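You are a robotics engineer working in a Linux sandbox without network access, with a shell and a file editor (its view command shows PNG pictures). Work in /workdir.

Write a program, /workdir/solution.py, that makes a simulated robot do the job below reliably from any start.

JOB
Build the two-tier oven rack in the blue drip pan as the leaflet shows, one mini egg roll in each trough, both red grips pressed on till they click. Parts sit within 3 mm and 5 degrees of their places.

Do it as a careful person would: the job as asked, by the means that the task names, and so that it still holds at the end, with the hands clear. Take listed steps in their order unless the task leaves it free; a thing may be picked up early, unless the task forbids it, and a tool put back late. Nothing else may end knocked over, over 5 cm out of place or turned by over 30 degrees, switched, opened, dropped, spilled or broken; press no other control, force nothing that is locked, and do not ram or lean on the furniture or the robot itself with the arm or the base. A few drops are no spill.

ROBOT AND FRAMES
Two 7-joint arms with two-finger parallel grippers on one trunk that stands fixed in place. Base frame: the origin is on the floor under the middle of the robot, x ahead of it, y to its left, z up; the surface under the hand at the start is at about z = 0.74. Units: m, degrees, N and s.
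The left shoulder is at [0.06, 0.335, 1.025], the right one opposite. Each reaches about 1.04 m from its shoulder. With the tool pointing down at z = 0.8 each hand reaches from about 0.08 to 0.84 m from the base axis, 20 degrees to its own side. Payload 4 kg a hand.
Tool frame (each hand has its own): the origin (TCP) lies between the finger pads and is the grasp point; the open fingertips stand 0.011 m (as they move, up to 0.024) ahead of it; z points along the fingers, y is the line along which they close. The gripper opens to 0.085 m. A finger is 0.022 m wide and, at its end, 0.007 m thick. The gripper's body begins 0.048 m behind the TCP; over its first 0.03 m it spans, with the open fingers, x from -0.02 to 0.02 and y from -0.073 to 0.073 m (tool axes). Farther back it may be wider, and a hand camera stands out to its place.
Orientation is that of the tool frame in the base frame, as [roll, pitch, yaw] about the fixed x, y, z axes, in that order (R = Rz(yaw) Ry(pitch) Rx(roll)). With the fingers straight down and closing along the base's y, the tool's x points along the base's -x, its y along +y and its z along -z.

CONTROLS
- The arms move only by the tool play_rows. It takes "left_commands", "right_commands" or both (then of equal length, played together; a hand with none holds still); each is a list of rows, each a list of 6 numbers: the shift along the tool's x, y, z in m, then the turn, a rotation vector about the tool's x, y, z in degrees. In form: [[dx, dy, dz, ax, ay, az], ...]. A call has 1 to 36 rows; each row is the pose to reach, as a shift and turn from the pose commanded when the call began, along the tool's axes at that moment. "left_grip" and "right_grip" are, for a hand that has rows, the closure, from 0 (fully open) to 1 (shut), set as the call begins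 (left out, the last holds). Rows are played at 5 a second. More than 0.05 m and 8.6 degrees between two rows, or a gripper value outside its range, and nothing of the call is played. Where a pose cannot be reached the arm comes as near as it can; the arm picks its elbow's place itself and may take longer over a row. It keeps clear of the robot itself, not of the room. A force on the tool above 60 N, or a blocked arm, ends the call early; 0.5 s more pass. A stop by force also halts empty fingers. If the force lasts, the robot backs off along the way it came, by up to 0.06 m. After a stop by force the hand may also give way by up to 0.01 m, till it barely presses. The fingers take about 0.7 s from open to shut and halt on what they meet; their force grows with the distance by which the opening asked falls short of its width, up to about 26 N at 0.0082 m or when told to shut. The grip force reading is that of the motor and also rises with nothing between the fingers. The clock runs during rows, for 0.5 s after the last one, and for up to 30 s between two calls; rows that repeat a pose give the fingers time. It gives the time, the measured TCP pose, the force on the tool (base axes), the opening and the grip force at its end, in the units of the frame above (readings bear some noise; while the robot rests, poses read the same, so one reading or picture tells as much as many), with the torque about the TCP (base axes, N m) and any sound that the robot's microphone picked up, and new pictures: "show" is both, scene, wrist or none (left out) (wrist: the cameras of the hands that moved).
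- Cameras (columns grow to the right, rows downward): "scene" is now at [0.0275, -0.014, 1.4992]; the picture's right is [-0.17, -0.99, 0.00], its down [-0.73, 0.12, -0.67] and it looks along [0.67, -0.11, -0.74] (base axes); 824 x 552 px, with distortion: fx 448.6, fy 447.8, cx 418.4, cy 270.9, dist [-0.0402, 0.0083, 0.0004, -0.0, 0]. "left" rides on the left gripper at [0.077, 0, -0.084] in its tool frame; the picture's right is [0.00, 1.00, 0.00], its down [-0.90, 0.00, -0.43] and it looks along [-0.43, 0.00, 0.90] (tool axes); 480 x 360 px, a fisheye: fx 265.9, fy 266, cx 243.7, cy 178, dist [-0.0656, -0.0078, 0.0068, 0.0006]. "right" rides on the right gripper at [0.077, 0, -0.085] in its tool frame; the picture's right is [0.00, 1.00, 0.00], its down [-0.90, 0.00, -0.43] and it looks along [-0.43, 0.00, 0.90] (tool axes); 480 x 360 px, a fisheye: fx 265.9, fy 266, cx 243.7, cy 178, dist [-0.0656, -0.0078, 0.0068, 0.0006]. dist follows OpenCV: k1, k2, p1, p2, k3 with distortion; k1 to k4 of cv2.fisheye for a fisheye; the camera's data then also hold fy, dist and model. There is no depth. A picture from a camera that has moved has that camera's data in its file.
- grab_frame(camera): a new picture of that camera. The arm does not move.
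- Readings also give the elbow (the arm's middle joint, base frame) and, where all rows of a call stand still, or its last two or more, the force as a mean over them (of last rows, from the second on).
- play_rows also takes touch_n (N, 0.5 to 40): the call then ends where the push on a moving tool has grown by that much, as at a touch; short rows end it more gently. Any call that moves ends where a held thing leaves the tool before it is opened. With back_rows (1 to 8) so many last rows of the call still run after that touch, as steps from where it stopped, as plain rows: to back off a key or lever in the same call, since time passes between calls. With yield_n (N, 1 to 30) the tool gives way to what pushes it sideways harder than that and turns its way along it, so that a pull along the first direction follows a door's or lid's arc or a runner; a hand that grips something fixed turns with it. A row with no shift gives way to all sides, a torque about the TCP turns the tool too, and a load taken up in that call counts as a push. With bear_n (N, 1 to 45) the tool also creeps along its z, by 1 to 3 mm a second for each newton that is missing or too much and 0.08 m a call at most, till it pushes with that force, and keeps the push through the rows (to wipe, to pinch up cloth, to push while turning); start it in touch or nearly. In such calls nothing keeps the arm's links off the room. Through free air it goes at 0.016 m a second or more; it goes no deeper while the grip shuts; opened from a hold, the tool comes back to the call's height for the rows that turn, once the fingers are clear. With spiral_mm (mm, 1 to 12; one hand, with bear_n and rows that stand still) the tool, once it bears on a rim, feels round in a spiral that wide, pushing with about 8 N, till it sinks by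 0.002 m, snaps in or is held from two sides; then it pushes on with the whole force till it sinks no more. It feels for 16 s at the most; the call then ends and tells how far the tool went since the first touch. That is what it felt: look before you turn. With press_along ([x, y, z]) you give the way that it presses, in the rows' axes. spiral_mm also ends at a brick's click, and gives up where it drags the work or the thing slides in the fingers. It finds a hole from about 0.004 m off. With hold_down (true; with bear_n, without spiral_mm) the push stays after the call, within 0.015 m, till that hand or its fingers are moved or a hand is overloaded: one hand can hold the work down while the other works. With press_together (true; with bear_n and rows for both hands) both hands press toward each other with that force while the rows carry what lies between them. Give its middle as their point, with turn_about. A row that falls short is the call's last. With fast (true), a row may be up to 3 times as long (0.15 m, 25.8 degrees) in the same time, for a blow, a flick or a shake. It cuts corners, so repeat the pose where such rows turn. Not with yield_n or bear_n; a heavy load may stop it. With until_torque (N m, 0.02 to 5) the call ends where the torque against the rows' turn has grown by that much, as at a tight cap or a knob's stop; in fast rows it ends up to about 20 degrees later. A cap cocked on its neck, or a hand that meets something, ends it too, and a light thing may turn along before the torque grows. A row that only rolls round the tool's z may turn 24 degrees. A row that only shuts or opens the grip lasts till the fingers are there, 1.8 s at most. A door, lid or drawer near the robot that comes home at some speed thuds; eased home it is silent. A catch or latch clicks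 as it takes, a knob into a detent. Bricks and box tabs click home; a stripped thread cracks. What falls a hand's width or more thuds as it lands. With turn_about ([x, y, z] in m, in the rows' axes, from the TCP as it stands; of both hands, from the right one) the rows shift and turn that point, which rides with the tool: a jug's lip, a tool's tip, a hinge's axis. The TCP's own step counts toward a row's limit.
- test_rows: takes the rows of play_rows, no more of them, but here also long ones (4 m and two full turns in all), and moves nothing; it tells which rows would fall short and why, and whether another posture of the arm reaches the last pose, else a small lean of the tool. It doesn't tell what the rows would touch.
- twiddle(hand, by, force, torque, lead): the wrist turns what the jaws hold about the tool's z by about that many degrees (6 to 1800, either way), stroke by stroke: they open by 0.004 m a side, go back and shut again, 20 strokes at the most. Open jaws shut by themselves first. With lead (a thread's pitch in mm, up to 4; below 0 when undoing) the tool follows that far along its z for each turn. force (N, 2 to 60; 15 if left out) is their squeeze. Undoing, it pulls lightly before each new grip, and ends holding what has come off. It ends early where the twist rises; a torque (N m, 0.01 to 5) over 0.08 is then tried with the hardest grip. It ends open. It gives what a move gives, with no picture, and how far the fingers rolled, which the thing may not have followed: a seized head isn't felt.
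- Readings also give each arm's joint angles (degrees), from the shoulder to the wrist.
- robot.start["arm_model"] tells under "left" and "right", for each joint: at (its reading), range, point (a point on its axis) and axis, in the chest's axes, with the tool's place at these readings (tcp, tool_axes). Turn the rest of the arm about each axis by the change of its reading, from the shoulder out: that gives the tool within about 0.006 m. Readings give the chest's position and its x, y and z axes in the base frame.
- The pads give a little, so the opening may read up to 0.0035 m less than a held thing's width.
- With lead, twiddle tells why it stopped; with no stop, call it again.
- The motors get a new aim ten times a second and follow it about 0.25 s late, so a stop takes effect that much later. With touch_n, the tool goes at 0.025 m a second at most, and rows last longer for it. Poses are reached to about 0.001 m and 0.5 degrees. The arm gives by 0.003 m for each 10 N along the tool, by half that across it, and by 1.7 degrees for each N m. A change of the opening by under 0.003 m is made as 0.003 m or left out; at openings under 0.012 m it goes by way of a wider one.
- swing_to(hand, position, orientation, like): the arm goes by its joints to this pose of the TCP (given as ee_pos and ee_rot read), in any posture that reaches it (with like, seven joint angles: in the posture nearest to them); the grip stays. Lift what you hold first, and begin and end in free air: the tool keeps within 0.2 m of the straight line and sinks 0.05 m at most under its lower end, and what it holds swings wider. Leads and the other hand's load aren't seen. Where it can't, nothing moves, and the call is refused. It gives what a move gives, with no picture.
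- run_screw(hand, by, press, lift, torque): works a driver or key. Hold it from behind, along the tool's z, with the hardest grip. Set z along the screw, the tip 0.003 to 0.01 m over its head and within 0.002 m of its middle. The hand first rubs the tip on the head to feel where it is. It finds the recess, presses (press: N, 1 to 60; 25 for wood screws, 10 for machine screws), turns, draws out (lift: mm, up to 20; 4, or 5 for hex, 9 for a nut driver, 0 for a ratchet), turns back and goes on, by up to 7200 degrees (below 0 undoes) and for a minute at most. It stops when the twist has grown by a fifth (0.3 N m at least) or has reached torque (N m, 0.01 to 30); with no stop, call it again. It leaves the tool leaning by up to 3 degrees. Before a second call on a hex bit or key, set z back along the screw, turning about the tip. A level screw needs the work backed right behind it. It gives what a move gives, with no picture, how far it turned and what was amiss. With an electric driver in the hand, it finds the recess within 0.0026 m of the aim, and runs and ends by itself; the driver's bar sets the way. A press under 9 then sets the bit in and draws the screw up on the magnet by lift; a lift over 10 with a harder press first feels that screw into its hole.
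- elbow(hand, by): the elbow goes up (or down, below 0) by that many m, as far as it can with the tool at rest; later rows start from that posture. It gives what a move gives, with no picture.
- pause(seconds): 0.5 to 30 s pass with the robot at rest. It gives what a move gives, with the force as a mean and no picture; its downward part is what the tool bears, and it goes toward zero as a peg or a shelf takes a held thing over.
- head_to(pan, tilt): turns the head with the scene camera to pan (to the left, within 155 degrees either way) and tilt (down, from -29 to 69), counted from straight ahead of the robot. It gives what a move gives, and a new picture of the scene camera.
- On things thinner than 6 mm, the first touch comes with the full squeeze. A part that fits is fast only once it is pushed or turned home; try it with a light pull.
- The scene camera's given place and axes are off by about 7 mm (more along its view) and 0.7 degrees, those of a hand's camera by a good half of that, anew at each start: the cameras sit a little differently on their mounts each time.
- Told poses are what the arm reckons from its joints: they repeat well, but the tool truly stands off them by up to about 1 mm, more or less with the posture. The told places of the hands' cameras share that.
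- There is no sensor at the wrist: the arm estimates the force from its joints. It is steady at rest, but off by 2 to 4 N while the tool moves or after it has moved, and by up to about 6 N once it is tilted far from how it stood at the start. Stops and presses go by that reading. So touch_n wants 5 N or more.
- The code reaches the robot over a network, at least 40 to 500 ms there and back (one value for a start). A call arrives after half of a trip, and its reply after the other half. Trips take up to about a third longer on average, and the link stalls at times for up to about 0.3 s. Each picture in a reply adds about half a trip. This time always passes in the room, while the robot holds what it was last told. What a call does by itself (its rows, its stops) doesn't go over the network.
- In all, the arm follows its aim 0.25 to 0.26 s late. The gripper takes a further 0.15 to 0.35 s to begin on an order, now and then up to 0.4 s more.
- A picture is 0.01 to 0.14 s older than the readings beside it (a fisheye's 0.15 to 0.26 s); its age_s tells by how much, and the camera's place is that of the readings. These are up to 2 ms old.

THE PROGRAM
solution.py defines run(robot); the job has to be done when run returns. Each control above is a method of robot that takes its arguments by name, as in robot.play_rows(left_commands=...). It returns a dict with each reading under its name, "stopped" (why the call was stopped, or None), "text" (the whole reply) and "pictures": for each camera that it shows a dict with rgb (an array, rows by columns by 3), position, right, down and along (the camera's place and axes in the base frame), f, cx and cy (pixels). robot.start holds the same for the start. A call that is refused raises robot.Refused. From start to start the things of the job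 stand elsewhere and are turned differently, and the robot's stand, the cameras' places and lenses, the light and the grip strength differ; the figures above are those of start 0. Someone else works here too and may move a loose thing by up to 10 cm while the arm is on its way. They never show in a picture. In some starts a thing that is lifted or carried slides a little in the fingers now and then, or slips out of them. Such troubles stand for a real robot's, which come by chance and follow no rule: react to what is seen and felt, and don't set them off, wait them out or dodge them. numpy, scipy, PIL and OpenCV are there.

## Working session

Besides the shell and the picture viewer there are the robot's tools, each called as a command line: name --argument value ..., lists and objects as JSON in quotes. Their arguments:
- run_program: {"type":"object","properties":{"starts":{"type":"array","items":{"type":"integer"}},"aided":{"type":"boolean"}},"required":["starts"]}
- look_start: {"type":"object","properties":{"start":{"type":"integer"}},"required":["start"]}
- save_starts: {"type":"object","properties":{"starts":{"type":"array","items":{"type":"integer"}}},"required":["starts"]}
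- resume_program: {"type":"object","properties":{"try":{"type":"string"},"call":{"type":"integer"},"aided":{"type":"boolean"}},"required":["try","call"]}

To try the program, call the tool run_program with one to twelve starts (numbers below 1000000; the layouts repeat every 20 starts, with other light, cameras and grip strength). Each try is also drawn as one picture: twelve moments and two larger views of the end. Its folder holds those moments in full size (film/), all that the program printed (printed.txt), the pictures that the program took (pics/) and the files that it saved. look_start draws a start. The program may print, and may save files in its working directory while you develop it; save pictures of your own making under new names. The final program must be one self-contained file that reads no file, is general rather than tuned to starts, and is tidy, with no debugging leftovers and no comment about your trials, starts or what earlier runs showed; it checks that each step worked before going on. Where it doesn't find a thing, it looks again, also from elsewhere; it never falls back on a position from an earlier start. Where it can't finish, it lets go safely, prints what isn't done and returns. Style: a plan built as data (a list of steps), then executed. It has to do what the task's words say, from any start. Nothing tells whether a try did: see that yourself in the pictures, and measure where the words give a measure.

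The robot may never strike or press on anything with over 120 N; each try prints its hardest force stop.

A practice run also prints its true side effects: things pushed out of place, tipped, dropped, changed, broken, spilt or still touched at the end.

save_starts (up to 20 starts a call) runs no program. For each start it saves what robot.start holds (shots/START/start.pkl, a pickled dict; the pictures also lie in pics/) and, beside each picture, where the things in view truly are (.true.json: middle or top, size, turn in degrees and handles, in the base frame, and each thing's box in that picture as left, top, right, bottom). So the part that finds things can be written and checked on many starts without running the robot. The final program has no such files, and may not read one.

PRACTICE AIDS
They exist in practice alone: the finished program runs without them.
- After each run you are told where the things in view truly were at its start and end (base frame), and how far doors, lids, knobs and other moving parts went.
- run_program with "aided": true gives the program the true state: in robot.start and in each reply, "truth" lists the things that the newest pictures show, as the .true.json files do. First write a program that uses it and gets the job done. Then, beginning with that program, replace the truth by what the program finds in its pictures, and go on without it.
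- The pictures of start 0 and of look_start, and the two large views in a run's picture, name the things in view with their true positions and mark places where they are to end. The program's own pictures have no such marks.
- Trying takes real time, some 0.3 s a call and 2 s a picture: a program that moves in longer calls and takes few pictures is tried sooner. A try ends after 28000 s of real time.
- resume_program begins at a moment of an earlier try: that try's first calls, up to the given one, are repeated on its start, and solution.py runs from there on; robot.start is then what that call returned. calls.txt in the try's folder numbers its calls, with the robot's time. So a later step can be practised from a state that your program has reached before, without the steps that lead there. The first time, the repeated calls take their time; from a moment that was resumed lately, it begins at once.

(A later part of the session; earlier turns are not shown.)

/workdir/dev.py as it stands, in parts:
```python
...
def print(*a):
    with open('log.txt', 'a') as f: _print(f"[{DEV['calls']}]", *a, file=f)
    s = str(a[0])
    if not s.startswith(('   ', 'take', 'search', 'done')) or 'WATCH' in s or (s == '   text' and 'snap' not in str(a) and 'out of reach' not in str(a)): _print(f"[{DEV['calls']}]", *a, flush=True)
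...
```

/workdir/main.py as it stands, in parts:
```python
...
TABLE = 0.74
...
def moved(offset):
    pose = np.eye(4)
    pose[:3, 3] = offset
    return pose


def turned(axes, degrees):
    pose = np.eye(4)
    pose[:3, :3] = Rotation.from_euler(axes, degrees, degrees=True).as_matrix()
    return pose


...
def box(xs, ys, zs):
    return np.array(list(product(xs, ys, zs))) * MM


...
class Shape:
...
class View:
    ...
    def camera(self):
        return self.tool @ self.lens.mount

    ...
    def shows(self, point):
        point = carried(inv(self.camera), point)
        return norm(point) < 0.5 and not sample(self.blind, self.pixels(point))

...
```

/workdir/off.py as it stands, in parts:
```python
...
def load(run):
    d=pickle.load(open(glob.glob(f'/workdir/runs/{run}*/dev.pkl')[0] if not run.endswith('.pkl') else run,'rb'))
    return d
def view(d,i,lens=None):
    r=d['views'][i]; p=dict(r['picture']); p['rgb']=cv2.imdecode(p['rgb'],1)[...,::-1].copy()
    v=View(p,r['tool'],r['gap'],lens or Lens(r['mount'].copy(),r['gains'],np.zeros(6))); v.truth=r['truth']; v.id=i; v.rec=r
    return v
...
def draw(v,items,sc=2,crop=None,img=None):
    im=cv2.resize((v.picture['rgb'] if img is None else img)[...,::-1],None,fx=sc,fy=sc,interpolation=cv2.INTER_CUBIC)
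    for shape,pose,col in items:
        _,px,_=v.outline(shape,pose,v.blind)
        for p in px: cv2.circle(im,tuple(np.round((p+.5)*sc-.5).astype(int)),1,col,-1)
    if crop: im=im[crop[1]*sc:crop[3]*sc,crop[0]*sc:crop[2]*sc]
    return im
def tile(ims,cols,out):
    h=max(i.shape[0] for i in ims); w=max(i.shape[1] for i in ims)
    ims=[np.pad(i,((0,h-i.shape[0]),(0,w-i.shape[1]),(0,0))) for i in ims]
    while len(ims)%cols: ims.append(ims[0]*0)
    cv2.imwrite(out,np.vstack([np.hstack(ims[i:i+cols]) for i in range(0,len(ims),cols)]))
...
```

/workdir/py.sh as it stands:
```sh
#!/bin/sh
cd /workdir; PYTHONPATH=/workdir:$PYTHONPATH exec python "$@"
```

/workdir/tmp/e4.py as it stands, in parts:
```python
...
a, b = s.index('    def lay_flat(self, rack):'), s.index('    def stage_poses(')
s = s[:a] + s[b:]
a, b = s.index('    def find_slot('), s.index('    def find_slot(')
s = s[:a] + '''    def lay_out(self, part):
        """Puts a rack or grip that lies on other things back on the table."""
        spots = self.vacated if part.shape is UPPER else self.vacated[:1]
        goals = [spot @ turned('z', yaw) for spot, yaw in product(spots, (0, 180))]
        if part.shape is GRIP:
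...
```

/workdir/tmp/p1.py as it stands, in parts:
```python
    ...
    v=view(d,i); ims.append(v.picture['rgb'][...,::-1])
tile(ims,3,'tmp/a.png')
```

View /workdir/runs/051_start61/film.png

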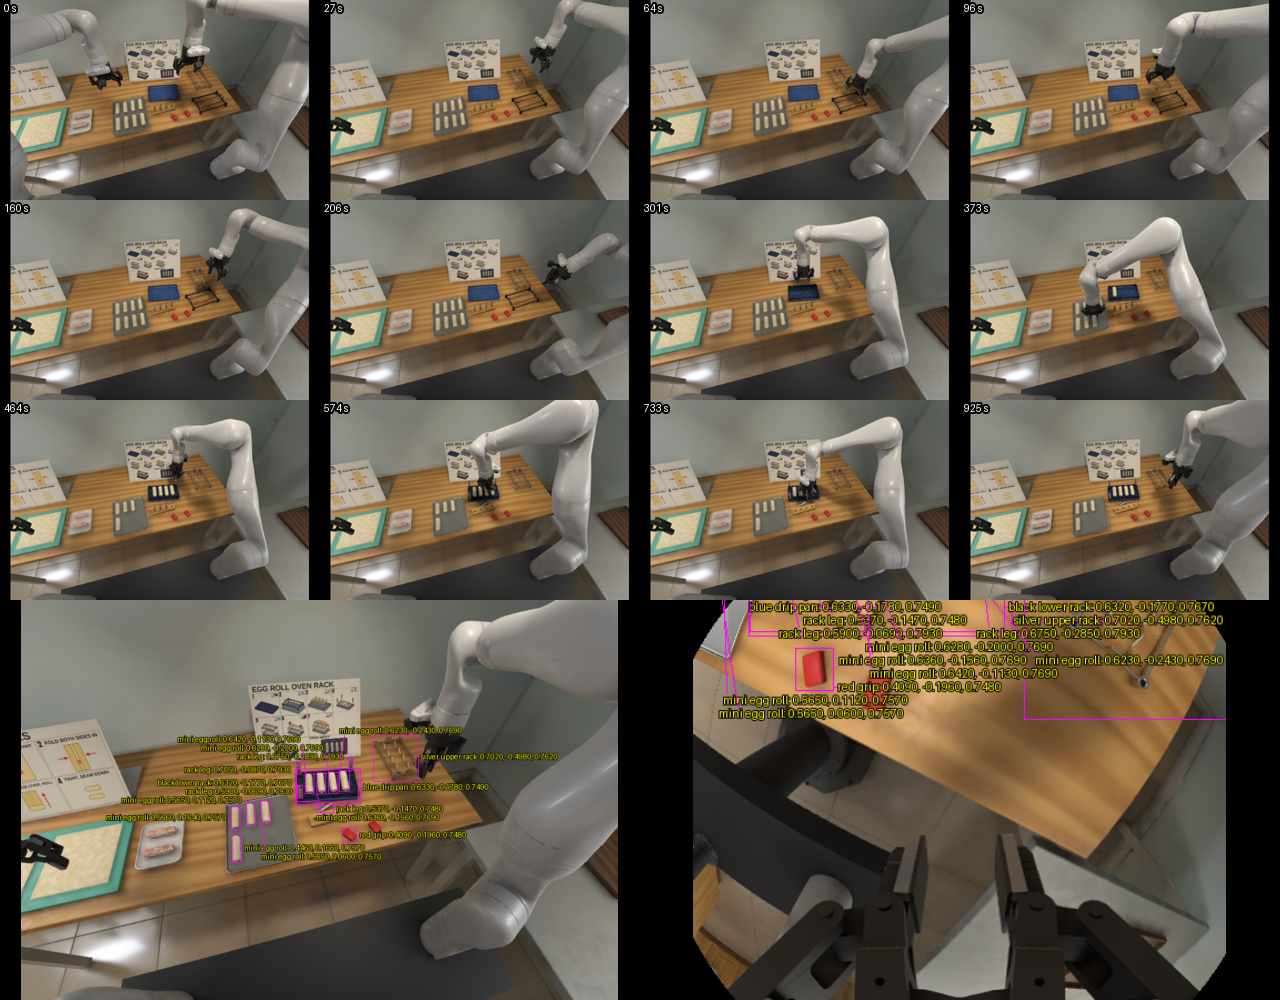

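```bash
cd /workdir && ls runs/051_start61 runs/051_start61/pics | head -30; wc -l runs/051_start61/calls.txt; sed -n '215,260p' runs/051_start61/calls.txt | cut -c1-200; cat dev.py | head -120
```

```text
runs/051_start61:
calls.txt
film
film.png
pics
printed.txt
solution.py

runs/051_start61/pics:
000_left.json
000_left.png
000_right.json
000_right.png
000_scene.json
000_scene.png
007_right.json
007_right.png
010_right.json
010_right.png
013_right.json
013_right.png
016_right.json
016_right.png
019_right.json
019_right.png
022_right.json
022_right.png
025_right.json
025_right.png
027_right.json
369 runs/051_start61/calls.txt
215 504.3 s play_rows
216 505.3 s play_rows
217 506.1 s play_rows
218 513.0 s play_rows
219 513.8 s play_rows
220 515.6 s play_rows
221 516.4 s play_rows
222 518.7 s play_rows
223 519.8 s play_rows
224 521.8 s play_rows
225 524.0 s play_rows
226 524.8 s play_rows
227 525.9 s play_rows
228 530.0 s play_rows
229 531.6 s play_rows
230 532.8 s play_rows
231 533.8 s play_rows
232 534.5 s play_rows
233 539.0 s play_rows
234 539.7 s play_rows
235 541.6 s play_rows
236 542.3 s play_rows
237 544.8 s play_rows
238 545.9 s play_rows
239 547.9 s play_rows
240 549.7 s play_rows
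241 550.4 s play_rows
242 556.5 s play_rows
243 558.3 s play_rows
244 559.1 s play_rows
245 563.3 s play_rows
246 564.0 s play_rows
247 568.4 s play_rows
248 569.2 s play_rows
249 573.0 s play_rows
250 573.8 s play_rows
251 589.4 s play_rows
252 590.1 s play_rows
253 593.1 s play_rows
254 593.9 s play_rows
255 598.2 s play_rows
256 599.0 s play_rows
257 602.8 s play_rows
258 603.5 s play_rows
259 622.9 s play_rows
260 624.6 s play_rows


# ================================================================ DEV HARNESS
import pickle, time, os
np.set_printoptions(suppress=True, linewidth=200, precision=2)
NAMES = {PAN: 'blue drip pan', LOWER: 'black lower rack', UPPER: 'silver upper rack', LOWER_ON_BLUE: 'black lower rack', ROLL: 'mini egg roll', LEG: 'rack leg', LEG_LYING: 'rack leg', GRIP: 'red grip'}
CENTRE = {PAN: .009, LOWER: .023, LOWER_ON_BLUE: .023, UPPER: .022}
DEV = dict(log=[], n=0, calls=0, truth=[], cases=[], views={}, bench=None, t0=time.process_time())
_print = print
def print(*a):
    with open('log.txt', 'a') as f: _print(f"[{DEV['calls']}]", *a, file=f)
    s = str(a[0])
    if not s.startswith(('   ', 'take', 'search', 'done')) or 'WATCH' in s or (s == '   text' and 'snap' not in str(a) and 'out of reach' not in str(a)): _print(f"[{DEV['calls']}]", *a, flush=True)
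def true_of(shape, pose, truth):
    c = carried(pose, np.array([0, 0, CENTRE.get(shape, 0)]))
    L = [t for t in truth if t['name'] == NAMES[shape]]
    if not L: return None
    t = min(L, key=lambda t: norm(t['centre'] - c)); d = (c - t['centre']) * 1e3
    if shape is GRIP and norm(d) > 25: return None
    ax = pose[:3, 1 if shape is GRIP else 0]; yaw = np.degrees(np.arctan2(ax[1], ax[0]))
    if shape is GRIP and t['tilt'] > 45: yaw += 90
    return d, (0 if shape is LEG else near_angle(2 * (yaw - t['yaw']), 0) / 2), t
def err(shape, pose, truth):
    e = true_of(shape, pose, truth)
    return '-' if e is None else '(%.1f %.1f %.1f|%.1f t%d)' % (*e[0], e[1], e[2]['tilt'])
_play = Arm.play
def play(self, rows, side='right', **o):
    DEV['calls'] += 1
    try: return _play(self, rows, side, **o)
    finally:
        r = self.reading; x = [l[:170] for l in r['text'].split('\n') if not l.startswith(('left_', 'right_', 'chest', 'head pan', 'clock', 'right joints', 'left joints')) and 'as much as was asked' not in l and 'picture' not in l and 'stops so far' not in l]
        if x: print('   text', x)
        j = r['right_joint angles']; DEV['j6'], was = j[5], DEV.get('j6', 90)
        if j[5] < 5 <= was: print('FLIP', stance_of(self.tool), j)
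        DEV.setdefault('log', []).append((DEV['calls'], o, len(rows), {k: v for k, v in r.items() if k.startswith('right') or k in ('stopped', 'clock')}))
Arm.play = play
def watch(r):
    T = r.get('truth', []); b = DEV['bench']; old = DEV['truth']
    for t in T:
        L = [o for o in old if o['name'] == t['name']]
        if L and min(norm(np.array(o['centre']) - t['centre']) for o in L) > .008 and not (b.held and NAMES[b.held.shape] == t['name']) and not any(norm(carried(p.pose, np.array([0, 0, CENTRE.get(p.shape, 0)])) - t['centre']) < .005 for p in b.parts) and DEV['calls'] > 40: print('   WATCH', t['name'], t['centre'], t['yaw'], t['tilt'])
    DEV['truth'] = old + T
TAG = {}
_look = Arm.look
def look(self):
    v = _look(self); watch(self.reading); v.truth = self.reading.get('truth', []); v.id = DEV['calls']; b = DEV['bench']; TAG[id(v.picture)] = (v.truth, v.id)
    DEV['views'][v.id] = dict(picture={**v.picture, 'rgb': cv2.imencode('.png', v.picture['rgb'][..., ::-1])[1]}, tool=v.tool, gap=v.gap, truth=v.truth,
        parts=[(p.shape.name, p.pose.copy(), bool(p.base), p is b.held) for p in b.parts], in_hand=b.in_hand, mount=self.lens.mount.copy(), gains=self.lens.gains)
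    e = b.held and true_of(b.held.shape, v.tool @ b.in_hand, v.truth)
    if e and (norm(e[0]) > 3 or 3 < abs(e[1]) < 85 or (abs(e[2]['tilt'] - np.degrees(np.arccos(min(1, abs((v.tool @ b.in_hand)[2, 2]))))) > 3 and b.held.shape in (LOWER, UPPER, LEG))): print('SLID', b.held.shape.name, err(b.held.shape, v.tool @ b.in_hand, v.truth), 'in tool', v.tool[:3, :3].T @ e[0])
    if b.held and v.truth: print('   load', b.held.shape.name, err(b.held.shape, v.tool @ b.in_hand, v.truth), 'gap %.1f F %.1f' % (self.gap * 1e3, self.squeeze))
    return v
Arm.look = look
_match = match
def match(views, shape, pose, slack, covers=(), pivot=None, **k):
    m = _match(views, shape, pose, slack, covers, pivot, **k)
    for v in views: v.truth, v.id = TAG[id(v.picture)]
    truth = [t for v in views for t in v.truth]
    DEV['cases'].append(dict(views=[v.id for v in views], shape=shape.name, pose=pose.copy(), slack=slack, covers=[(p.shape.name, p.pose.copy()) for p in covers], pivot=pivot, k=k, out=(m.pose.copy(), m.share, m.witnesses), gains=views[0].lens.gains, mount=views[0].lens.mount.copy(), lslack=views[0].lens.slack))
    if len(views) == 1 or 'spans' in k:
        print('   fit', shape.name, 'held' if pivot is not None else '', '%.2f/%d' % (m.share, m.witnesses), 'moved %.1f %.1f' % tuple(np.array(apart(pose, m.pose)) * (1e3, 1)), err(shape, m.pose, truth), *([twist_of(m.lens_offset) * [1e3, 1e3, 1e3, 1, 1, 1], 'table %.4f' % m.pose[2, 3]] if 'spans' in k else []))
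    e = true_of(shape, m.pose, truth)
    if CHEAT and len(views) == 1 and e is not None and (not convincing(m) or norm(e[0]) > 5):
        e0 = true_of(shape, pose, truth)
        if e0 is not None and norm(e0[0]) < 4:
            print('   CHEAT', shape.name); m.pose = pose; m.share, m.witnesses = 1, 99
    return m
_search = Bench.search
def search(self, shape, views):
    new = _search(self, shape, views); truth = views[-1].truth + [t for v in views for t in v.truth]; parts = self.loose(shape)
    es = [true_of(shape, p.pose, truth) for p in parts]
    print('search', shape.name, len(parts), 'missing %d' % self.missing(shape), *[err(shape, p.pose, truth) if e else p.place * 1e3 for p, e in zip(parts, es) if e is None or norm(e[0]) > 3], 'cpu %.0f' % (time.process_time() - DEV['t0'])); return new
Bench.search = search
_take = Builder.take
def take(self, part, move, base=None):
    if move.hold: print('take', part.shape.name, 'cost %.1f' % move.cost, stance_of(part.pose @ move.grasp), '->', stance_of(move.goal @ move.grasp))
    _take(self, part, move, base); print('   took gap %.1f F %.1f' % (self.arm.gap * 1e3, self.arm.squeeze), self.arm.reading['right_joint angles'])
Builder.take = take
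_lower = Builder.lower
def lower(self, goal, entry, force):
    r = _lower(self, goal, entry, force); print('   lowered short %.1f' % (r * 1e3), self.arm.reading['right_ft_force'], self.arm.reading['right_joint angles']); return r
Builder.lower = lower
_gauge = Builder.gauge
def gauge(self, goal, entry):
    h = self.in_hand.copy(); _gauge(self, goal, entry); print('GAUGED slide %.1f' % (norm((self.in_hand - h)[:3, 3]) * 1e3))
Builder.gauge = gauge
_round = Bench.look_round
def look_round(self, point, distance):
    views = _round(self, point, distance); T = {t['name']: t for t in DEV['truth']}
    if distance == 0.24 and T:
        import copy
        a, b = T[NAMES[LOWER]], T[NAMES[PAN]]; P = self.sight(self.one(PAN), views, lying(.003, 2)); R = self.sight(self.one(LOWER), views, lying(.003, 2))
        print('   CENTRE true', (np.array(a['centre']) - b['centre'])[:2] * 1e3, near_angle(2 * (a['yaw'] - b['yaw']), 0) / 2, 'seen', (R.pose - P.pose)[:2, 3] * 1e3, '%.1f' % twist_of(inv(P.pose) @ facing(R.pose, P.pose[:3, 0]))[5], '%.2f %.2f' % (P.share, R.share))
    return views
Bench.look_round = look_round
_unmoved = Builder.unmoved
def unmoved(self, part):
    r = _unmoved(self, part); print('   unmoved', r); return r
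Builder.unmoved = unmoved
_swing = Arm.swing
def swing(self, *a):
    DEV['calls'] += 1; _swing(self, *a); print('   swung', self.reading['right_joint angles'])
Arm.swing = swing
_init = Bench.__init__
def init(self, robot):
    _init(self, robot); DEV['bench'] = self
Bench.__init__ = init
_run = run
CHEAT = False
def verdict():
    T = DEV['bench'].arm.robot.head_to(pan=-12, tilt=48)['truth']
    def frame(shape, ref=None):
        t = next(t for t in T if t['name'] == NAMES[shape]); p = moved(np.array(t['centre']) - Z * CENTRE[shape]) @ turned('z', t['yaw'])
        return p if ref is None else facing(p, ref[:3, 0])
    P = frame(PAN); F = {PAN: P, LOWER: frame(LOWER, P), UPPER: frame(UPPER, P)}; up = {PAN: 0, LOWER: 4, UPPER: 76}; out = {}
    for s in PLAN:
        if s.shape is None: continue
        for k, goal in enumerate((F[s.base] @ s.local, raised(P, up[s.base] * MM) @ s.local)):
            goal = goal @ turned('z', FITS[s.shape].yaws[0]) @ turned('z', 90 * (s.shape is GRIP)); e = true_of(s.shape, goal, T)
            if e is None and s.shape is GRIP: continue
```

```bash
cd /workdir && ls runs/051_start61/pics/*.png | sed 's/.*\///' | tr '\n' ' ' | sed 's/_right.png//g' | tail -c 500; echo; cat off.py; sed -n 120,150p dev.py; cat inj.py; cat mki.sh
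```

```text
037 040 042 045 048 050 053 055 058 060 063 065 068 070 074 076 079 081 084 086 092 094 096 099 101 105 107 109 112 114 117 122 128 130 132 135 137 139 148 150 153 155 158 160 165 170 173 176 180 186 190 192 196 203 206 208 213 219 221 223 229 235 237 239 245 251 253 256 261 267 269 271 277 280 282 284 286 289 291 293 295 299 301 303 305 307 309 314 317 319 321 323 325 329 331 333 335 339 341 343 345 347 349 355 357 364 366 368 370 372 374 377 379 382 384 386 388 392 394 396 398 400 402 407 409 
"""offline helpers on dev.pkl files"""
import sys, pickle, glob, time
sys.path.insert(0,'/workdir')
from main import *
import main
np.set_printoptions(suppress=True, linewidth=200, precision=2)
SH={s.name:s for s in (PAN,LOWER,UPPER,ROLL,LEG,GRIP)}
NAMES = {PAN: 'blue drip pan', LOWER: 'black lower rack', UPPER: 'silver upper rack', LOWER_ON_BLUE: 'black lower rack', ROLL: 'mini egg roll', LEG: 'rack leg', LEG_LYING: 'rack leg', GRIP: 'red grip'}
CENTRE = {PAN: .009, LOWER: .023, LOWER_ON_BLUE: .023, UPPER: .022}
def load(run):
    d=pickle.load(open(glob.glob(f'/workdir/runs/{run}*/dev.pkl')[0] if not run.endswith('.pkl') else run,'rb'))
    return d
def view(d,i,lens=None):
    r=d['views'][i]; p=dict(r['picture']); p['rgb']=cv2.imdecode(p['rgb'],1)[...,::-1].copy()
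    v=View(p,r['tool'],r['gap'],lens or Lens(r['mount'].copy(),r['gains'],np.zeros(6))); v.truth=r['truth']; v.id=i; v.rec=r
    return v
def true_of(shape, pose, truth):
    c = carried(pose, np.array([0, 0, CENTRE.get(shape, 0)]))
    L = [t for t in truth if t['name'] == NAMES[shape]]
    if not L: return None
    t = min(L, key=lambda t: norm(t['centre'] - c)); d = (c - t['centre']) * 1e3
    if shape is GRIP and norm(d) > 25: return None
    ax = pose[:3, 1 if shape is GRIP else 0]; yaw = np.degrees(np.arctan2(ax[1], ax[0]))
    if shape is GRIP and t['tilt'] > 45: yaw += 90
    return d, (0 if shape is LEG else near_angle(2 * (yaw - t['yaw']), 0) / 2), t
def err(shape, pose, truth):
    e = true_of(shape, pose, truth)
    return '-' if e is None else '(%.1f %.1f %.1f|%.1f t%d)' % (*e[0], e[1], e[2]['tilt'])
def true_pose(shape,t):
    return moved(np.array(t['centre']) - Z * CENTRE.get(shape, 0)) @ turned('z', t['yaw'])
def draw(v,items,sc=2,crop=None,img=None):
    im=cv2.resize((v.picture['rgb'] if img is None else img)[...,::-1],None,fx=sc,fy=sc,interpolation=cv2.INTER_CUBIC)
    for shape,pose,col in items:
        _,px,_=v.outline(shape,pose,v.blind)
        for p in px: cv2.circle(im,tuple(np.round((p+.5)*sc-.5).astype(int)),1,col,-1)
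    if crop: im=im[crop[1]*sc:crop[3]*sc,crop[0]*sc:crop[2]*sc]
    return im
def tile(ims,cols,out):
    h=max(i.shape[0] for i in ims); w=max(i.shape[1] for i in ims)
    ims=[np.pad(i,((0,h-i.shape[0]),(0,w-i.shape[1]),(0,0))) for i in ims]
    while len(ims)%cols: ims.append(ims[0]*0)
    cv2.imwrite(out,np.vstack([np.hstack(ims[i:i+cols]) for i in range(0,len(ims),cols)]))
def survey_set(run, n=10):
    d=load(run); ids=list(d['views'])[:n]
    lens=Lens(d['views'][ids[0]]['mount'].copy()); vs=[view(d,i,lens) for i in ids]
    lens.gains=wood_gains(vs[:4]); truth=list({(t['name'],tuple(t['centre'])):t for v in vs for t in v.truth}.values())
    p=true_pose(LOWER,[t for t in truth if t['name']==NAMES[LOWER]][0])
    m=match(vs,LOWER,p,np.array([.01,.01,0,0,0,5]),spans=(14,10,8,6,4,3,2,2))
    lens.mount=lens.mount@m.lens_offset; lens.slack=np.zeros(6)
    return vs,truth
def showlog(d,a,b):
    for n,o,k,r in d['log']:
        if a<=n<=b:
            T=moved(r['right_ee_pos'])@turned('xyz',r['right_ee_rot']); s=stance_of(T)
            print(n,'t%.1f'%r['clock'],k,{x:(round(y,3) if isinstance(y,float) else y) for x,y in o.items() if x!='press_along'},np.round(s[:3]*1e3,1),np.round(s[3:],1),'F',r['right_ft_force'],'gap %.1f %.1f'%(r['right_finger_gap']*1e3,r['right_gripper_force']),(r['stopped'] or '')[:40])
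            if e is None and s.shape is GRIP: continue
            o = out.setdefault(s.shape.name, [0, 0, 0]); o[k] = max(o[k], norm(e[0]) if e else 99); o[2] = max(o[2], abs(e[1]) if e else 99)
    print('VERDICT', 'ok' if max(max(o[:2]) for o in out.values()) < 3 else 'CHECK', *['%s %.1f/%.1f/%d' % (k, *o) for k, o in out.items()])
def run(robot):
    try: _run(robot)
    finally:
        try: verdict()
        except Exception as e: print('no verdict', repr(e))
        pickle.dump({k: DEV[k] for k in ('cases', 'views', 'log')}, open('dev.pkl', 'wb'))
        print('cpu %.0f' % (time.process_time() - DEV['t0']), 'views', len(DEV['views']))


# ================================================================ FAULT INJECTION
import random
RNG = random.Random(int(SEED))
_seat = Builder.seat
COUNT = Counter()
def seat(self, base, local):
    shape = self.held.shape; COUNT[shape] += 1; arm = self.arm
    kind = FAULTS.get((shape.name, COUNT[shape]))
    if kind == 'slide':
        tw = np.array([RNG.uniform(-6, 6) * MM, 0, RNG.uniform(-4, 4) * MM, 0, RNG.uniform(-10, 10), 0]); p = moved(.016 * Z)
        self.in_hand = p @ nudged(tw) @ inv(p) @ self.in_hand; print('INJECT slide', shape.name, tw * [1e3, 1e3, 1e3, 1, 1, 1])
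    elif kind == 'off':
        tw = np.array([RNG.uniform(-2.5, 2.5) * MM, RNG.uniform(-2, 2) * MM, 0, 0, 0, RNG.uniform(-1, 1)]); local = local @ nudged(tw); print('INJECT off', tw * [1e3, 1e3, 1e3, 1, 1, 1])
    elif kind == 'mid':
        d = [RNG.uniform(-.09, .09), RNG.uniform(-.012, .012), .075]; self.travel(self.tool_for(base.pose @ moved(d) @ local @ moved(-local[:3, 3]))); arm.open_to(.04); arm.play(np.zeros((4, 6))); arm.open_to(0)
        print('INJECT drop at', np.array(d) * 1e3); raise Trouble('injected drop')
    elif kind == 'pan':
        pan = self.one(PAN); d = RNG.uniform(.02, .08) * turned('z', RNG.uniform(0, 360))[:3, 0]; pan.pose = moved(d) @ pan.pose @ turned('z', RNG.uniform(-15, 15)); print('INJECT pan', shape.name, d * 1e3)
    elif isinstance(kind, int):
        self.in_hand = moved(kind * MM * arm.tool[2, :3]) @ self.in_hand; print('INJECT down', shape.name, kind)
    elif kind is not None:
        frac = RNG.uniform(*kind); _follow = Arm.follow
        def follow(arm, corners, stride=.04, **o):
            Arm.follow = _follow
            S = stances_between([arm.stance, *corners], stride); k = max(1, int(frac * len(S)))
            rows = [twist_of(inv(arm.aim) @ tool_at(s)) for s in S[:k]]
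            for j in range(0, k, 12):
                arm.play([twist_of(inv(arm.aim) @ tool_at(s)) for s in S[j:min(j + 12, k)]])
            gap = arm.gap; kick = nudged([RNG.uniform(-.006, .006), 0, 0, RNG.uniform(-3, 3), RNG.uniform(-6, 6), RNG.uniform(-3, 3)])
            arm.play([twist_of(kick)]); arm.open_to(gap + .012); arm.play(np.zeros((4, 6)))
            if shape is not ROLL and frac < .97: arm.open_to(0)
            print('INJECT drop', shape.name, '%.2f' % frac, (arm.tool @ self.in_hand)[:3, 3] * 1e3, 'from base', ((arm.tool @ self.in_hand)[:3, 3] - base.place) * 1e3)
            raise Trouble('injected drop')
        Arm.follow = follow
    return _seat(self, base, local)
Builder.seat = seat
#!/bin/sh
# mki.sh seed "faults dict"
cd /workdir; ./mk.sh dev; (cat main.py dev.py; echo "SEED = $1"; echo "FAULTS = $2"; sed 's/^RNG = .*/RNG = random.Random()/' inj.py) > solution.py; python -c "import solution"
```

```bash
cd /workdir && ./py.sh - <<'E'
from off import *
ids=[256,261,271,280,282,295,299,314,317,329,355,407]
ims=[]
for i in ids:
    im=cv2.imread(f'runs/051_start61/pics/{i:03d}_right.png'); cv2.putText(im,str(i),(5,25),0,.8,(0,255,255),2); ims.append(im)
tile(ims,4,'tmp/a.png')
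E
```

```text
(no output)
```

View /workdir/tmp/a.png

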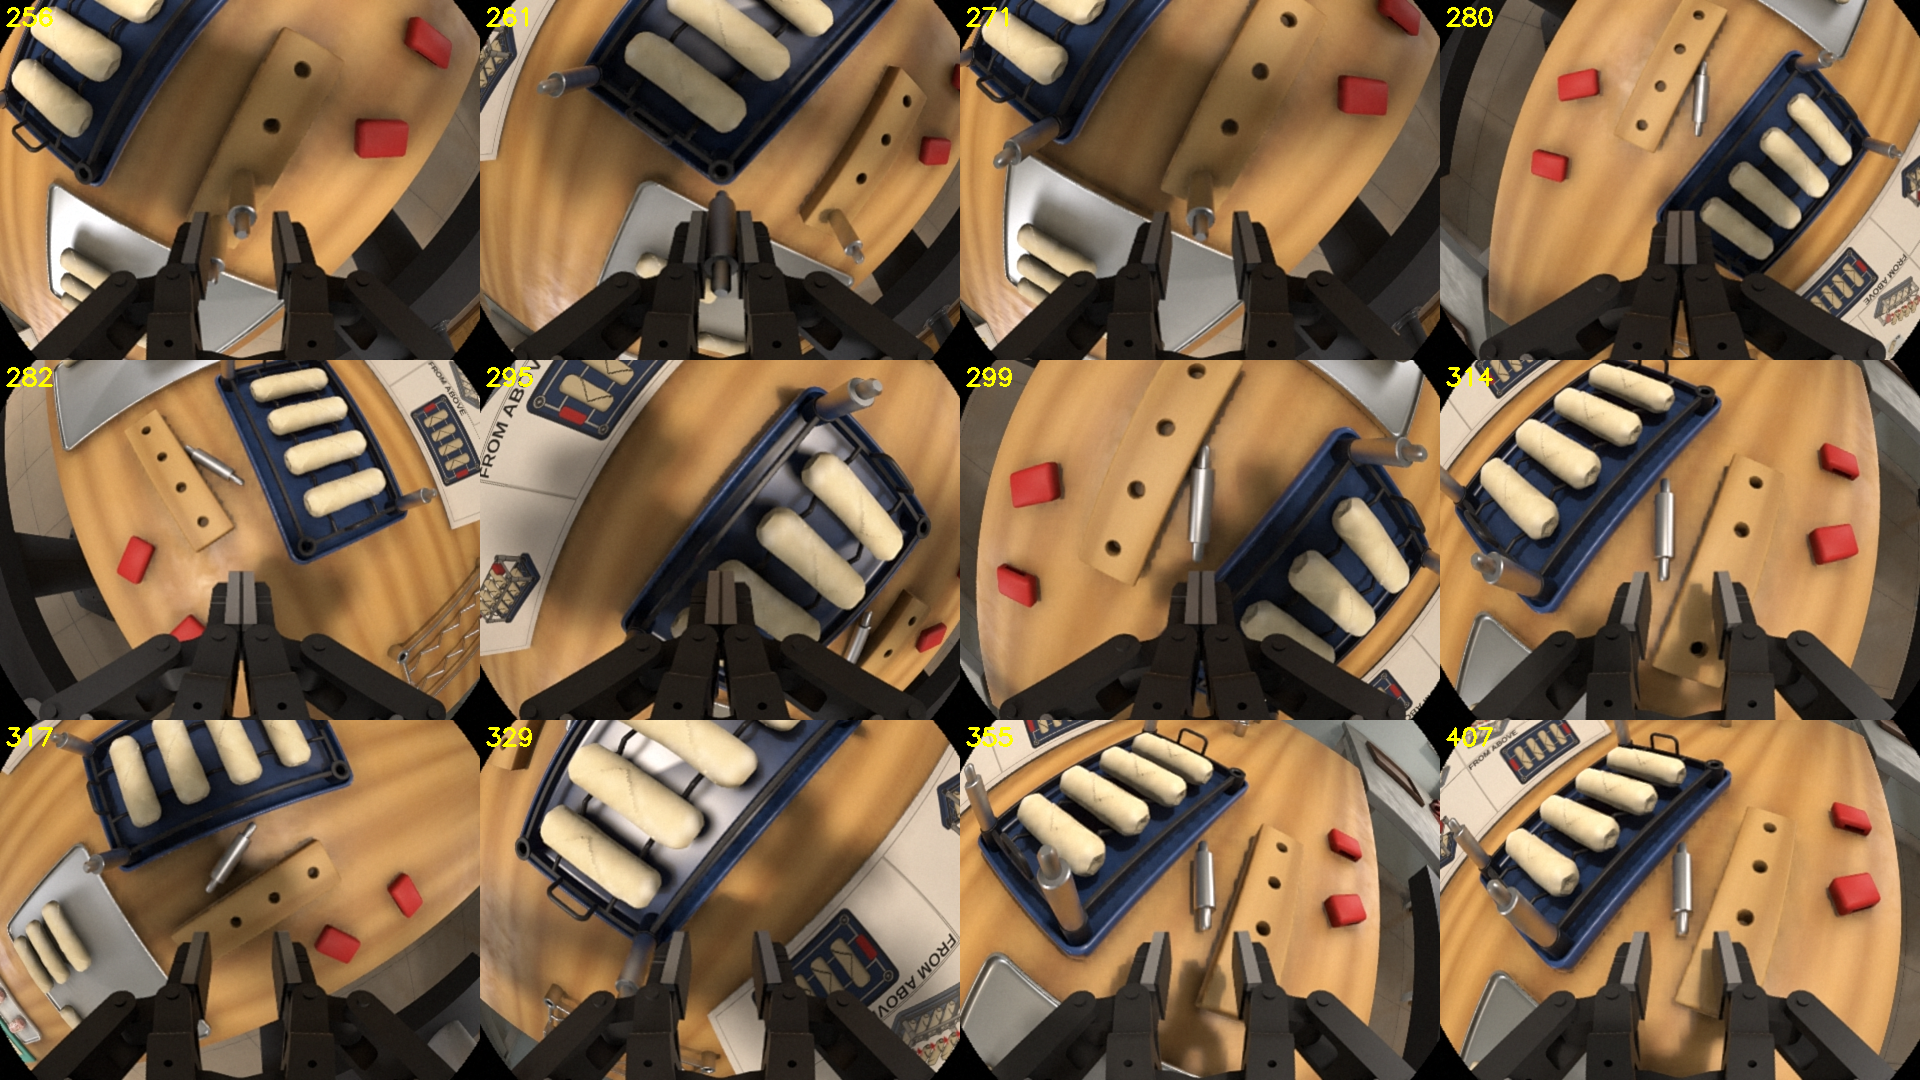

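```bash
cd /workdir && ./mk.sh dev && cat L.sh && cat src/c_vision.py
```

```text
L () 
{ 
    awk -v a=$2 -v b=$3 '{n=substr($1,2,length($1)-2)+0} n>=a&&n<=b' runs/$1/log.txt | cut -c1-${4:-170}
}
# ---------------------------------------------------------------- seeing

@dataclass
class Lens:
    """What is learnt about the hand camera: its pose on the tool and its colour balance."""
    mount: np.ndarray
    gains: np.ndarray = 1.0
    slack: tuple = (0.005, 0.005, 0.005, 0.5, 0.5, 0.5)


class View:
    """One fisheye picture with the pose of the hand that took it."""

    def __init__(self, picture, tool, gap, lens):
        self.picture, self.tool, self.gap, self.lens, self.shades = picture, tool, gap, lens, {}
        rows, columns = np.indices(picture['rgb'].shape[:2])
        self.blind = np.hypot(columns - picture['cx'], rows - picture['cy']) > 250
        self.blind[:4] = self.blind[-4:] = self.blind[:, :4] = self.blind[:, -4:] = True
        self.blind |= self.cover(finger_pieces(gap) + [PALM], tool, 3)

    @property
    def camera(self):
        return self.tool @ self.lens.mount

    def shade(self, shape):
        """The picture in the shape's shade and in plain brightness, both relative to the light round about."""
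        if shape not in self.shades:
            rgb = (self.picture['rgb'] * self.lens.gains).astype(np.float32)
            light = cv2.GaussianBlur(rgb.max(axis=2), (0, 0), 10)[..., None] + 30
            self.shades[shape] = np.dstack([shape.shade(*rgb.transpose(2, 0, 1)), shape.contrast * rgb[..., 1]]) / light
        return self.shades[shape]

    def pixels(self, points):
        """Where points given in the camera's frame show in the picture."""
        lens = self.picture
        off_axis = np.hypot(points[..., 0], points[..., 1]) + 1e-12
        angle = np.minimum(np.arctan2(off_axis, points[..., 2]), 1.5)
        scale = angle * np.polyval([*lens['dist'][::-1], 1], angle ** 2) / off_axis
        return points[..., :2] * scale[..., None] * (lens['f'], lens['fy']) + (lens['cx'], lens['cy'])

    def shows(self, point):
        point = carried(inv(self.camera), point)
        return norm(point) < 0.5 and not sample(self.blind, self.pixels(point))

    def rims(self, pieces, pose):
        """The outline of each piece as a closed chain of points in the camera's frame, some 3 px apart."""
        to_camera = inv(self.camera) @ pose
        for piece in pieces:
            points = carried(to_camera, piece)
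            middle = points.mean(axis=0) / norm(points.mean(axis=0))
            depth = points @ middle
            if middle[2] < 0.1 or depth.min() < 0.005:
                continue
            across = np.array([middle[2], 0, -middle[0]]) / np.hypot(middle[0], middle[2])
            flat = points @ np.c_[across, np.cross(middle, across)] / depth[:, None] * self.picture['f']
            hull = cv2.convexHull(flat.astype(np.float32), returnPoints=False).ravel()
            hull = np.r_[hull, hull[0]]
            length = np.r_[0, np.cumsum(norm(np.diff(flat[hull], axis=0), axis=1))]
            stops = np.linspace(0, length[-1], max(12, int(length[-1] / 3)), endpoint=False)
            yield np.stack([np.interp(stops, length, column) for column in points[hull].T], axis=1)

    def fill(self, rims):
        mask = np.zeros(self.picture['rgb'].shape[:2], np.uint8)
        for rim in rims:
            cv2.fillPoly(mask, [np.round(self.pixels(rim) * 8).astype(np.int32)], 1, shift=3)
        return mask

    def cover(self, pieces, pose, margin):
        return cv2.dilate(self.fill(self.rims(pieces, pose)), np.ones((margin, margin), np.uint8)) > 0

    def hidden(self, parts):
        """Where the hand, the picture's border or these parts block the view."""
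        pieces = [carried(part.pose, piece) for part in parts for piece in part.shape.solid]
        return self.blind | self.cover(pieces, np.eye(4), 5)

    def outline(self, shape, pose, hidden):
        """Points on the visible silhouette (in the part's frame), their pixels and outward normals."""
        rims = list(self.rims(shape.faces or shape.solid, pose))
        if not rims:
            return np.zeros((0, 3)), np.zeros((0, 2)), np.zeros((0, 2))
        chains = [self.pixels(rim) for rim in rims]
        along = np.vstack([np.roll(chain, -1, 0) - np.roll(chain, 1, 0) for chain in chains])
        normals = along[:, ::-1] * (1, -1) / (norm(along, axis=1, keepdims=True) + 1e-9)
        pixels, inside = np.vstack(chains), self.fill([*rims, *self.rims(shape.glossy, pose)])
        seen = (sample(hidden, pixels) == 0) & (sample(inside, pixels + 2 * normals) == 0)
        seen &= sample(inside, pixels + 3.5 * normals) == 0
        return carried(inv(pose) @ self.camera, np.vstack(rims)[seen]), pixels[seen], normals[seen]


def sample(image, pixels):
    """The image's values at these pixels: nearest for masks, interpolated otherwise."""
    if image.dtype != np.float32:
        columns, rows = np.moveaxis(np.round(pixels).astype(int).clip(0, np.array(image.shape[::-1]) - 1), -1, 0)
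        return image[rows, columns]
    if not pixels.size:
        return np.zeros(pixels.shape[:-1] + image.shape[2:], np.float32)
    return cv2.remap(image, pixels.astype(np.float32), None, cv2.INTER_CUBIC, borderMode=cv2.BORDER_REPLICATE)


def stands_out(views, part, twins=()):
    """Whether a good share of the part shows beside its twins, and two thirds of that in its own tone."""
    insides = [view.cover(part.shape.solid, part.pose, 1) & ~view.blind for view in views]
    own = np.concatenate([view.shade(part.looks)[inside & ~view.hidden(twins), 0]
                          for view, inside in zip(views, insides)])
    return len(own) > 0.3 * np.sum(insides) and np.percentile(own, 33) > part.shape.tone


def edges_near(shade, pixels, normals, span):
    """How far out along each normal the shade falls most steeply; NaN where it does not fall."""
    steps = np.arange(-span - 1, span + 1.1, 0.5)
    lines = pixels[:, None] + steps[:, None] * normals[:, None]
    sideways = normals[:, None, ::-1] * (1, -1)
    profile = sum(sample(shade, lines + k * sideways) for k in (-1, 0, 1)) / 3
    change, steps = profile[:, :-3] - profile[:, 3:], (steps[:-3] + steps[3:]) / 2
    fall = change[..., 0] + abs(change[..., 1])
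    before, here, after = fall[:, :-2], fall[:, 1:-1], fall[:, 2:]
    peaks = (here >= before) & (here > after) & (here > 0.07)
    best = np.arange(len(pixels)), np.argmax(peaks * here * np.exp(-0.5 * (steps[1:-1] / span) ** 2), axis=1)
    fine = 0.25 * (before - after)[best] / np.minimum((before - 2 * here + after)[best], -1e-9)
    return np.where(peaks[best], steps[1:-1][best[1]] + fine, np.nan)


@dataclass
class Match:
    pose: np.ndarray
    lens_offset: np.ndarray
    share: float             # the share of the visible outline that lies on an edge
    witnesses: int           # the number of views that show a fair stretch of it


DRIFT = 0.8                  # how far, in px, views from different postures of the arm disagree


def match(views, shape, pose, slack, covers=(), pivot=None, spans=(8, 5, 3, 2, 2)):
    """Moves the shape from pose till its outline lies on the edges of the views.

    slack is how far it may be off along and about the pivot's axes (m, degrees); covers are parts
    that may hide it. The camera moves on its mount too, within the slack of the lens.
    """
    pivot = moved(pose[:3, 3]) if pivot is None else pivot
    scales = np.r_[slack[:3], slack[3:] * shape.turns, views[0].lens.slack]
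    free = np.flatnonzero(scales)
    drift = DRIFT * (len(views) > 1)
    shades = [view.shade(shape) for view in views]
    hidden = [view.hidden(covers) for view in views]

    def unpack(state):
        values = np.zeros(len(scales))
        values[free] = state[:len(free)] * scales[free]
        return pivot @ nudged(values[:6]) @ inv(pivot) @ pose, nudged(values[6:])

    def misses(state):
        guess, offset = unpack(state)
        return in_picture @ state[len(free):] + np.concatenate([
            ((view.pixels(carried(inv(view.camera @ offset) @ guess, points)) - edges) * normals).sum(axis=1)
            for view, (points, edges, normals) in zip(views, pairs)])

    state = np.zeros(len(free) + 1 + 2 * len(views))     # the poses, the outline's swell, each view's drift
    unit = np.eye(len(state))
    for span in spans:
        guess, offset = unpack(state)
        pairs, visible = [], 0
        for view, shade, mask, shift in zip(views, shades, hidden, drift * state[len(free) + 1:].reshape(-1, 2)):
            points, pixels, normals = view.outline(shape, view.camera @ inv(view.camera @ offset) @ guess, mask)
            out = edges_near(shade, pixels + shift, normals, span)
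            hit = ~np.isnan(out)
            pairs.append((points[hit], (pixels + shift + out[:, None] * normals)[hit], normals[hit]))
            visible += len(points)
        in_picture = np.insert(drift * block_diag(*[normals for _, _, normals in pairs]), 0, 0.3, axis=1)
        for _ in range(3):
            miss = misses(state)
            slopes = np.column_stack([*[(misses(state + 1e-3 * step) - miss) / 1e-3 for step in unit[:len(free)]],
                                      in_picture])
            weights = 1 / (1 + (miss / max(0.6, span / 4)) ** 2)
            state -= np.linalg.solve(slopes.T @ (slopes * weights[:, None]) + unit, slopes.T @ (weights * miss) + state)
    hits = np.split(abs(misses(state)) < 1.2, np.cumsum([len(points) for points, _, _ in pairs]))
    counts = np.array([part.sum() for part in hits])
    return Match(*unpack(state), counts.sum() / max(visible, 1), (counts >= 8).sum())


def best_match(views, shape, pose, shifts, **options):
    """The match from pose or, where that is clearly better, from pose moved by one of the shifts."""
    found = match(views, shape, pose, **options)
    if found.share > 0.97:
        return found
    rivals = [match(views, shape, moved(shift) @ pose, **options) for shift in shifts]
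    return max([found, *rivals], key=lambda rival: rival.share * (rival.witnesses > 0) + 0.02 * (rival is found))


CELL = 0.002
AREA = np.stack(np.meshgrid(np.arange(0.12, 1.0, CELL), np.arange(-0.8, 0.45, CELL), indexing='ij'), axis=-1)


def plan_view(views, shape, height):
    """The shape's shade on a level plane over AREA, as the views that see each spot agree on it."""
    points = np.dstack([AREA, np.full(AREA.shape[:2], height)])
    total, seen = np.zeros((2, *AREA.shape[:2]), np.float32)
    for view in views:
        pixels = view.pixels(carried(inv(view.camera), points))
        weight = ~sample(view.blind, pixels) / norm(points - view.camera[:3, 3], axis=2) ** 4
        total += weight * sample(view.shade(shape)[..., 0].clip(-0.8, 0.6), pixels)
        seen += weight
    unseen = seen == 0
    plan = total / (seen + unseen)
    plan[unseen] = np.median(plan[~unseen])
    return plan


def stencil(pieces, pose):
    """A filter that gives the mean inside the pieces' plan less the mean just around it."""
    half = int(norm(carried(pose, np.vstack(pieces))[:, :2], axis=1).max() / CELL) + 6
    mask = np.zeros((2 * half + 1,) * 2, np.uint8)
    for piece in pieces:
        corners = (carried(pose, piece)[:, 1::-1] / CELL + half) * 8
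        cv2.fillConvexPoly(mask, cv2.convexHull(np.round(corners).astype(np.int32)), 1, shift=3)
    around = cv2.dilate(mask, np.ones((9, 9), np.uint8)) - cv2.dilate(mask, np.ones((3, 3), np.uint8))
    return (mask / mask.sum() - around / around.sum()).astype(np.float32)


def likely_poses(views, shape, rest, count):
    """The spots and turns at which the shape, lying as rest says, best fits the views."""
    pieces = shape.faces or shape.solid
    points = carried(rest, np.vstack(pieces))
    plan = plan_view(views, shape, np.median(points[:, 2]))
    radius = norm(points[:, :2], axis=1).max()
    yaws = np.linspace(0, 180, int(radius / 0.002), endpoint=False)
    girth = cv2.distanceTransform(np.uint8(stencil(pieces, rest) > 0), cv2.DIST_L2, 3).max()
    plan = cv2.morphologyEx(cv2.GaussianBlur(plan, (0, 0), 0.7), cv2.MORPH_TOPHAT, np.ones((2 * int(girth) + 7,) * 2))
    fits = np.stack([cv2.filter2D(plan, -1, stencil(pieces, turned('z', yaw) @ rest)) for yaw in yaws])
    best = fits.max(axis=0)
    for _ in range(count):
        spot = np.unravel_index(best.argmax(), best.shape)
        yield moved([*AREA[spot], 0]) @ turned('z', yaws[fits[(slice(None), *spot)].argmax()]) @ rest
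        best[norm(AREA - AREA[spot], axis=2) < min(radius, 0.03)] = -1


def likely_tilt(views, shape, pose):
    """The pose, shifted and tilted by ever smaller random trials till the shape's thin bars lie on its shade."""
    random = np.random.default_rng(0)
    points = np.vstack([np.linspace(*piece[[0, -1]], 2 + int(norm(piece[0] - piece[-1]) / 0.012))
                        for piece in shape.faces or shape.solid])
    ridges = [cv2.morphologyEx(view.shade(shape)[..., 0], cv2.MORPH_TOPHAT, np.ones((11, 11))).clip(0, 0.5)
              * ~view.blind for view in views]
    best = np.zeros(6)
    for spread in (1, 0.7, 0.5, 0.3, 0.2):
        trials = best + spread * random.normal(size=(400, 6)) * (0.003, 0.003, 0.012, 12, 15, 1.5)
        places = np.array([carried(pose @ nudged(trial), points) for trial in trials])
        scores = sum(sample(cv2.GaussianBlur(ridge, (0, 0), 1 + 2 * spread),
                            view.pixels(carried(inv(view.camera), places))) for view, ridge in zip(views, ridges))
        best = trials[scores.mean(axis=1).argsort()[-4:]].mean(axis=0)
    return pose @ nudged(best)
```

run_program --starts '[61]' --aided true

```text
start 61: the program ran to its end; ended at 770 s after 368 calls; force stops 0; side effects: none; picture: runs/052_start61/film.png
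truly, at the start (base frame, m): blue drip pan middle [0.633, -0.178, 0.749], turned -99.0 degrees; black lower rack middle [0.463, -0.472, 0.763], turned -85.0 degrees; silver upper rack middle [0.702, -0.498, 0.762], turned -1.0 degrees; rack leg middle [0.482, -0.081, 0.783], turned -86.0 degrees; rack leg middle [0.485, -0.121, 0.783], turned -86.0 degrees; rack leg middle [0.487, -0.161, 0.783], turned -86.0 degrees; rack leg middle [0.49, -0.201, 0.783], turned -86.0 degrees; mini egg roll middle [0.446, 0.166, 0.757], turned -1.0 degrees; mini egg roll middle [0.445, 0.114, 0.757], turned -1.0 degrees; mini egg roll middle [0.445, 0.062, 0.757], turned -1.0 degrees; mini egg roll middle [0.444, 0.01, 0.757], turned -1.0 degrees; mini egg roll middle [0.566, 0.164, 0.757], turned -1.0 degrees; mini egg roll middle [0.565, 0.112, 0.757], turned -1.0 degrees; mini egg roll middle [0.565, 0.06, 0.757], turned -1.0 degrees; mini egg roll middle [0.564, 0.008, 0.757], turned -1.0 degrees; red grip middle [0.409, -0.196, 0.748], turned 124.0 degrees
truly, at the end (base frame, m): blue drip pan middle [0.633, -0.178, 0.749], turned -99.0 degrees; black lower rack middle [0.633, -0.178, 0.767], turned -98.0 degrees; silver upper rack middle [0.633, -0.178, 0.838], turned 82.0 degrees; rack leg middle [0.561, -0.268, 0.793], turned -86.0 degrees; rack leg middle [0.59, -0.07, 0.793], turned -83.0 degrees; rack leg middle [0.705, -0.087, 0.793], turned -85.0 degrees; rack leg middle [0.676, -0.285, 0.793], turned -85.0 degrees; mini egg roll middle [0.642, -0.112, 0.841], turned -8.0 degrees; mini egg roll middle [0.629, -0.2, 0.769], turned -8.0 degrees; mini egg roll middle [0.636, -0.156, 0.769], turned -8.0 degrees; mini egg roll middle [0.643, -0.113, 0.769], turned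 -8.0 degrees; mini egg roll middle [0.629, -0.199, 0.841], turned -8.0 degrees; mini egg roll middle [0.636, -0.156, 0.841], turned -8.0 degrees; mini egg roll middle [0.622, -0.243, 0.841], turned -8.0 degrees; mini egg roll middle [0.623, -0.243, 0.769], turned -8.0 degrees; red grip middle [0.618, -0.277, 0.858], turned 81.0 degrees
[82]    WATCH mini egg roll [0.534, 0.005, 0.758] -1.0 6
[367] VERDICT ok lower rack 0.0/0.0/1 egg roll 1.8/1.6/1 leg 1.2/1.6/0 upper rack 0.0/0.0/1 red grip 1.1/0.7/0
[367] cpu 39 views 110
```

```bash
cd /workdir && ./py.sh - <<'E'
from off import *
d=load('052_start61')
# views that show the empty holder
legs=np.array([[0.482,-0.081],[0.485,-0.121],[0.487,-0.161],[0.49,-0.201]])
c=legs.mean(0); row=legs[0]-legs[-1]; P=moved([*c,TABLE])@turned('z',np.degrees(np.arctan2(row[1],row[0])))
H=Shape('h',1,None,[box((-80,80),(-18,18),(0,20))],[])
ids=[i for i in d['views'] if 150<i<260]
ims=[]
for i in ids:
    v=view(d,i)
    if v.shows(P[:3,3]) and norm(v.camera[:3,3]-P[:3,3])<.22: ims.append((i,draw(v,[(H,P,(0,255,0))],1)))
print([i for i,_ in ims])
tile([cv2.resize(m,None,fx=1.3,fy=1.3) for _,m in ims[-6:]],3,'tmp/a.png')
E
```

```text
[155, 157]
```

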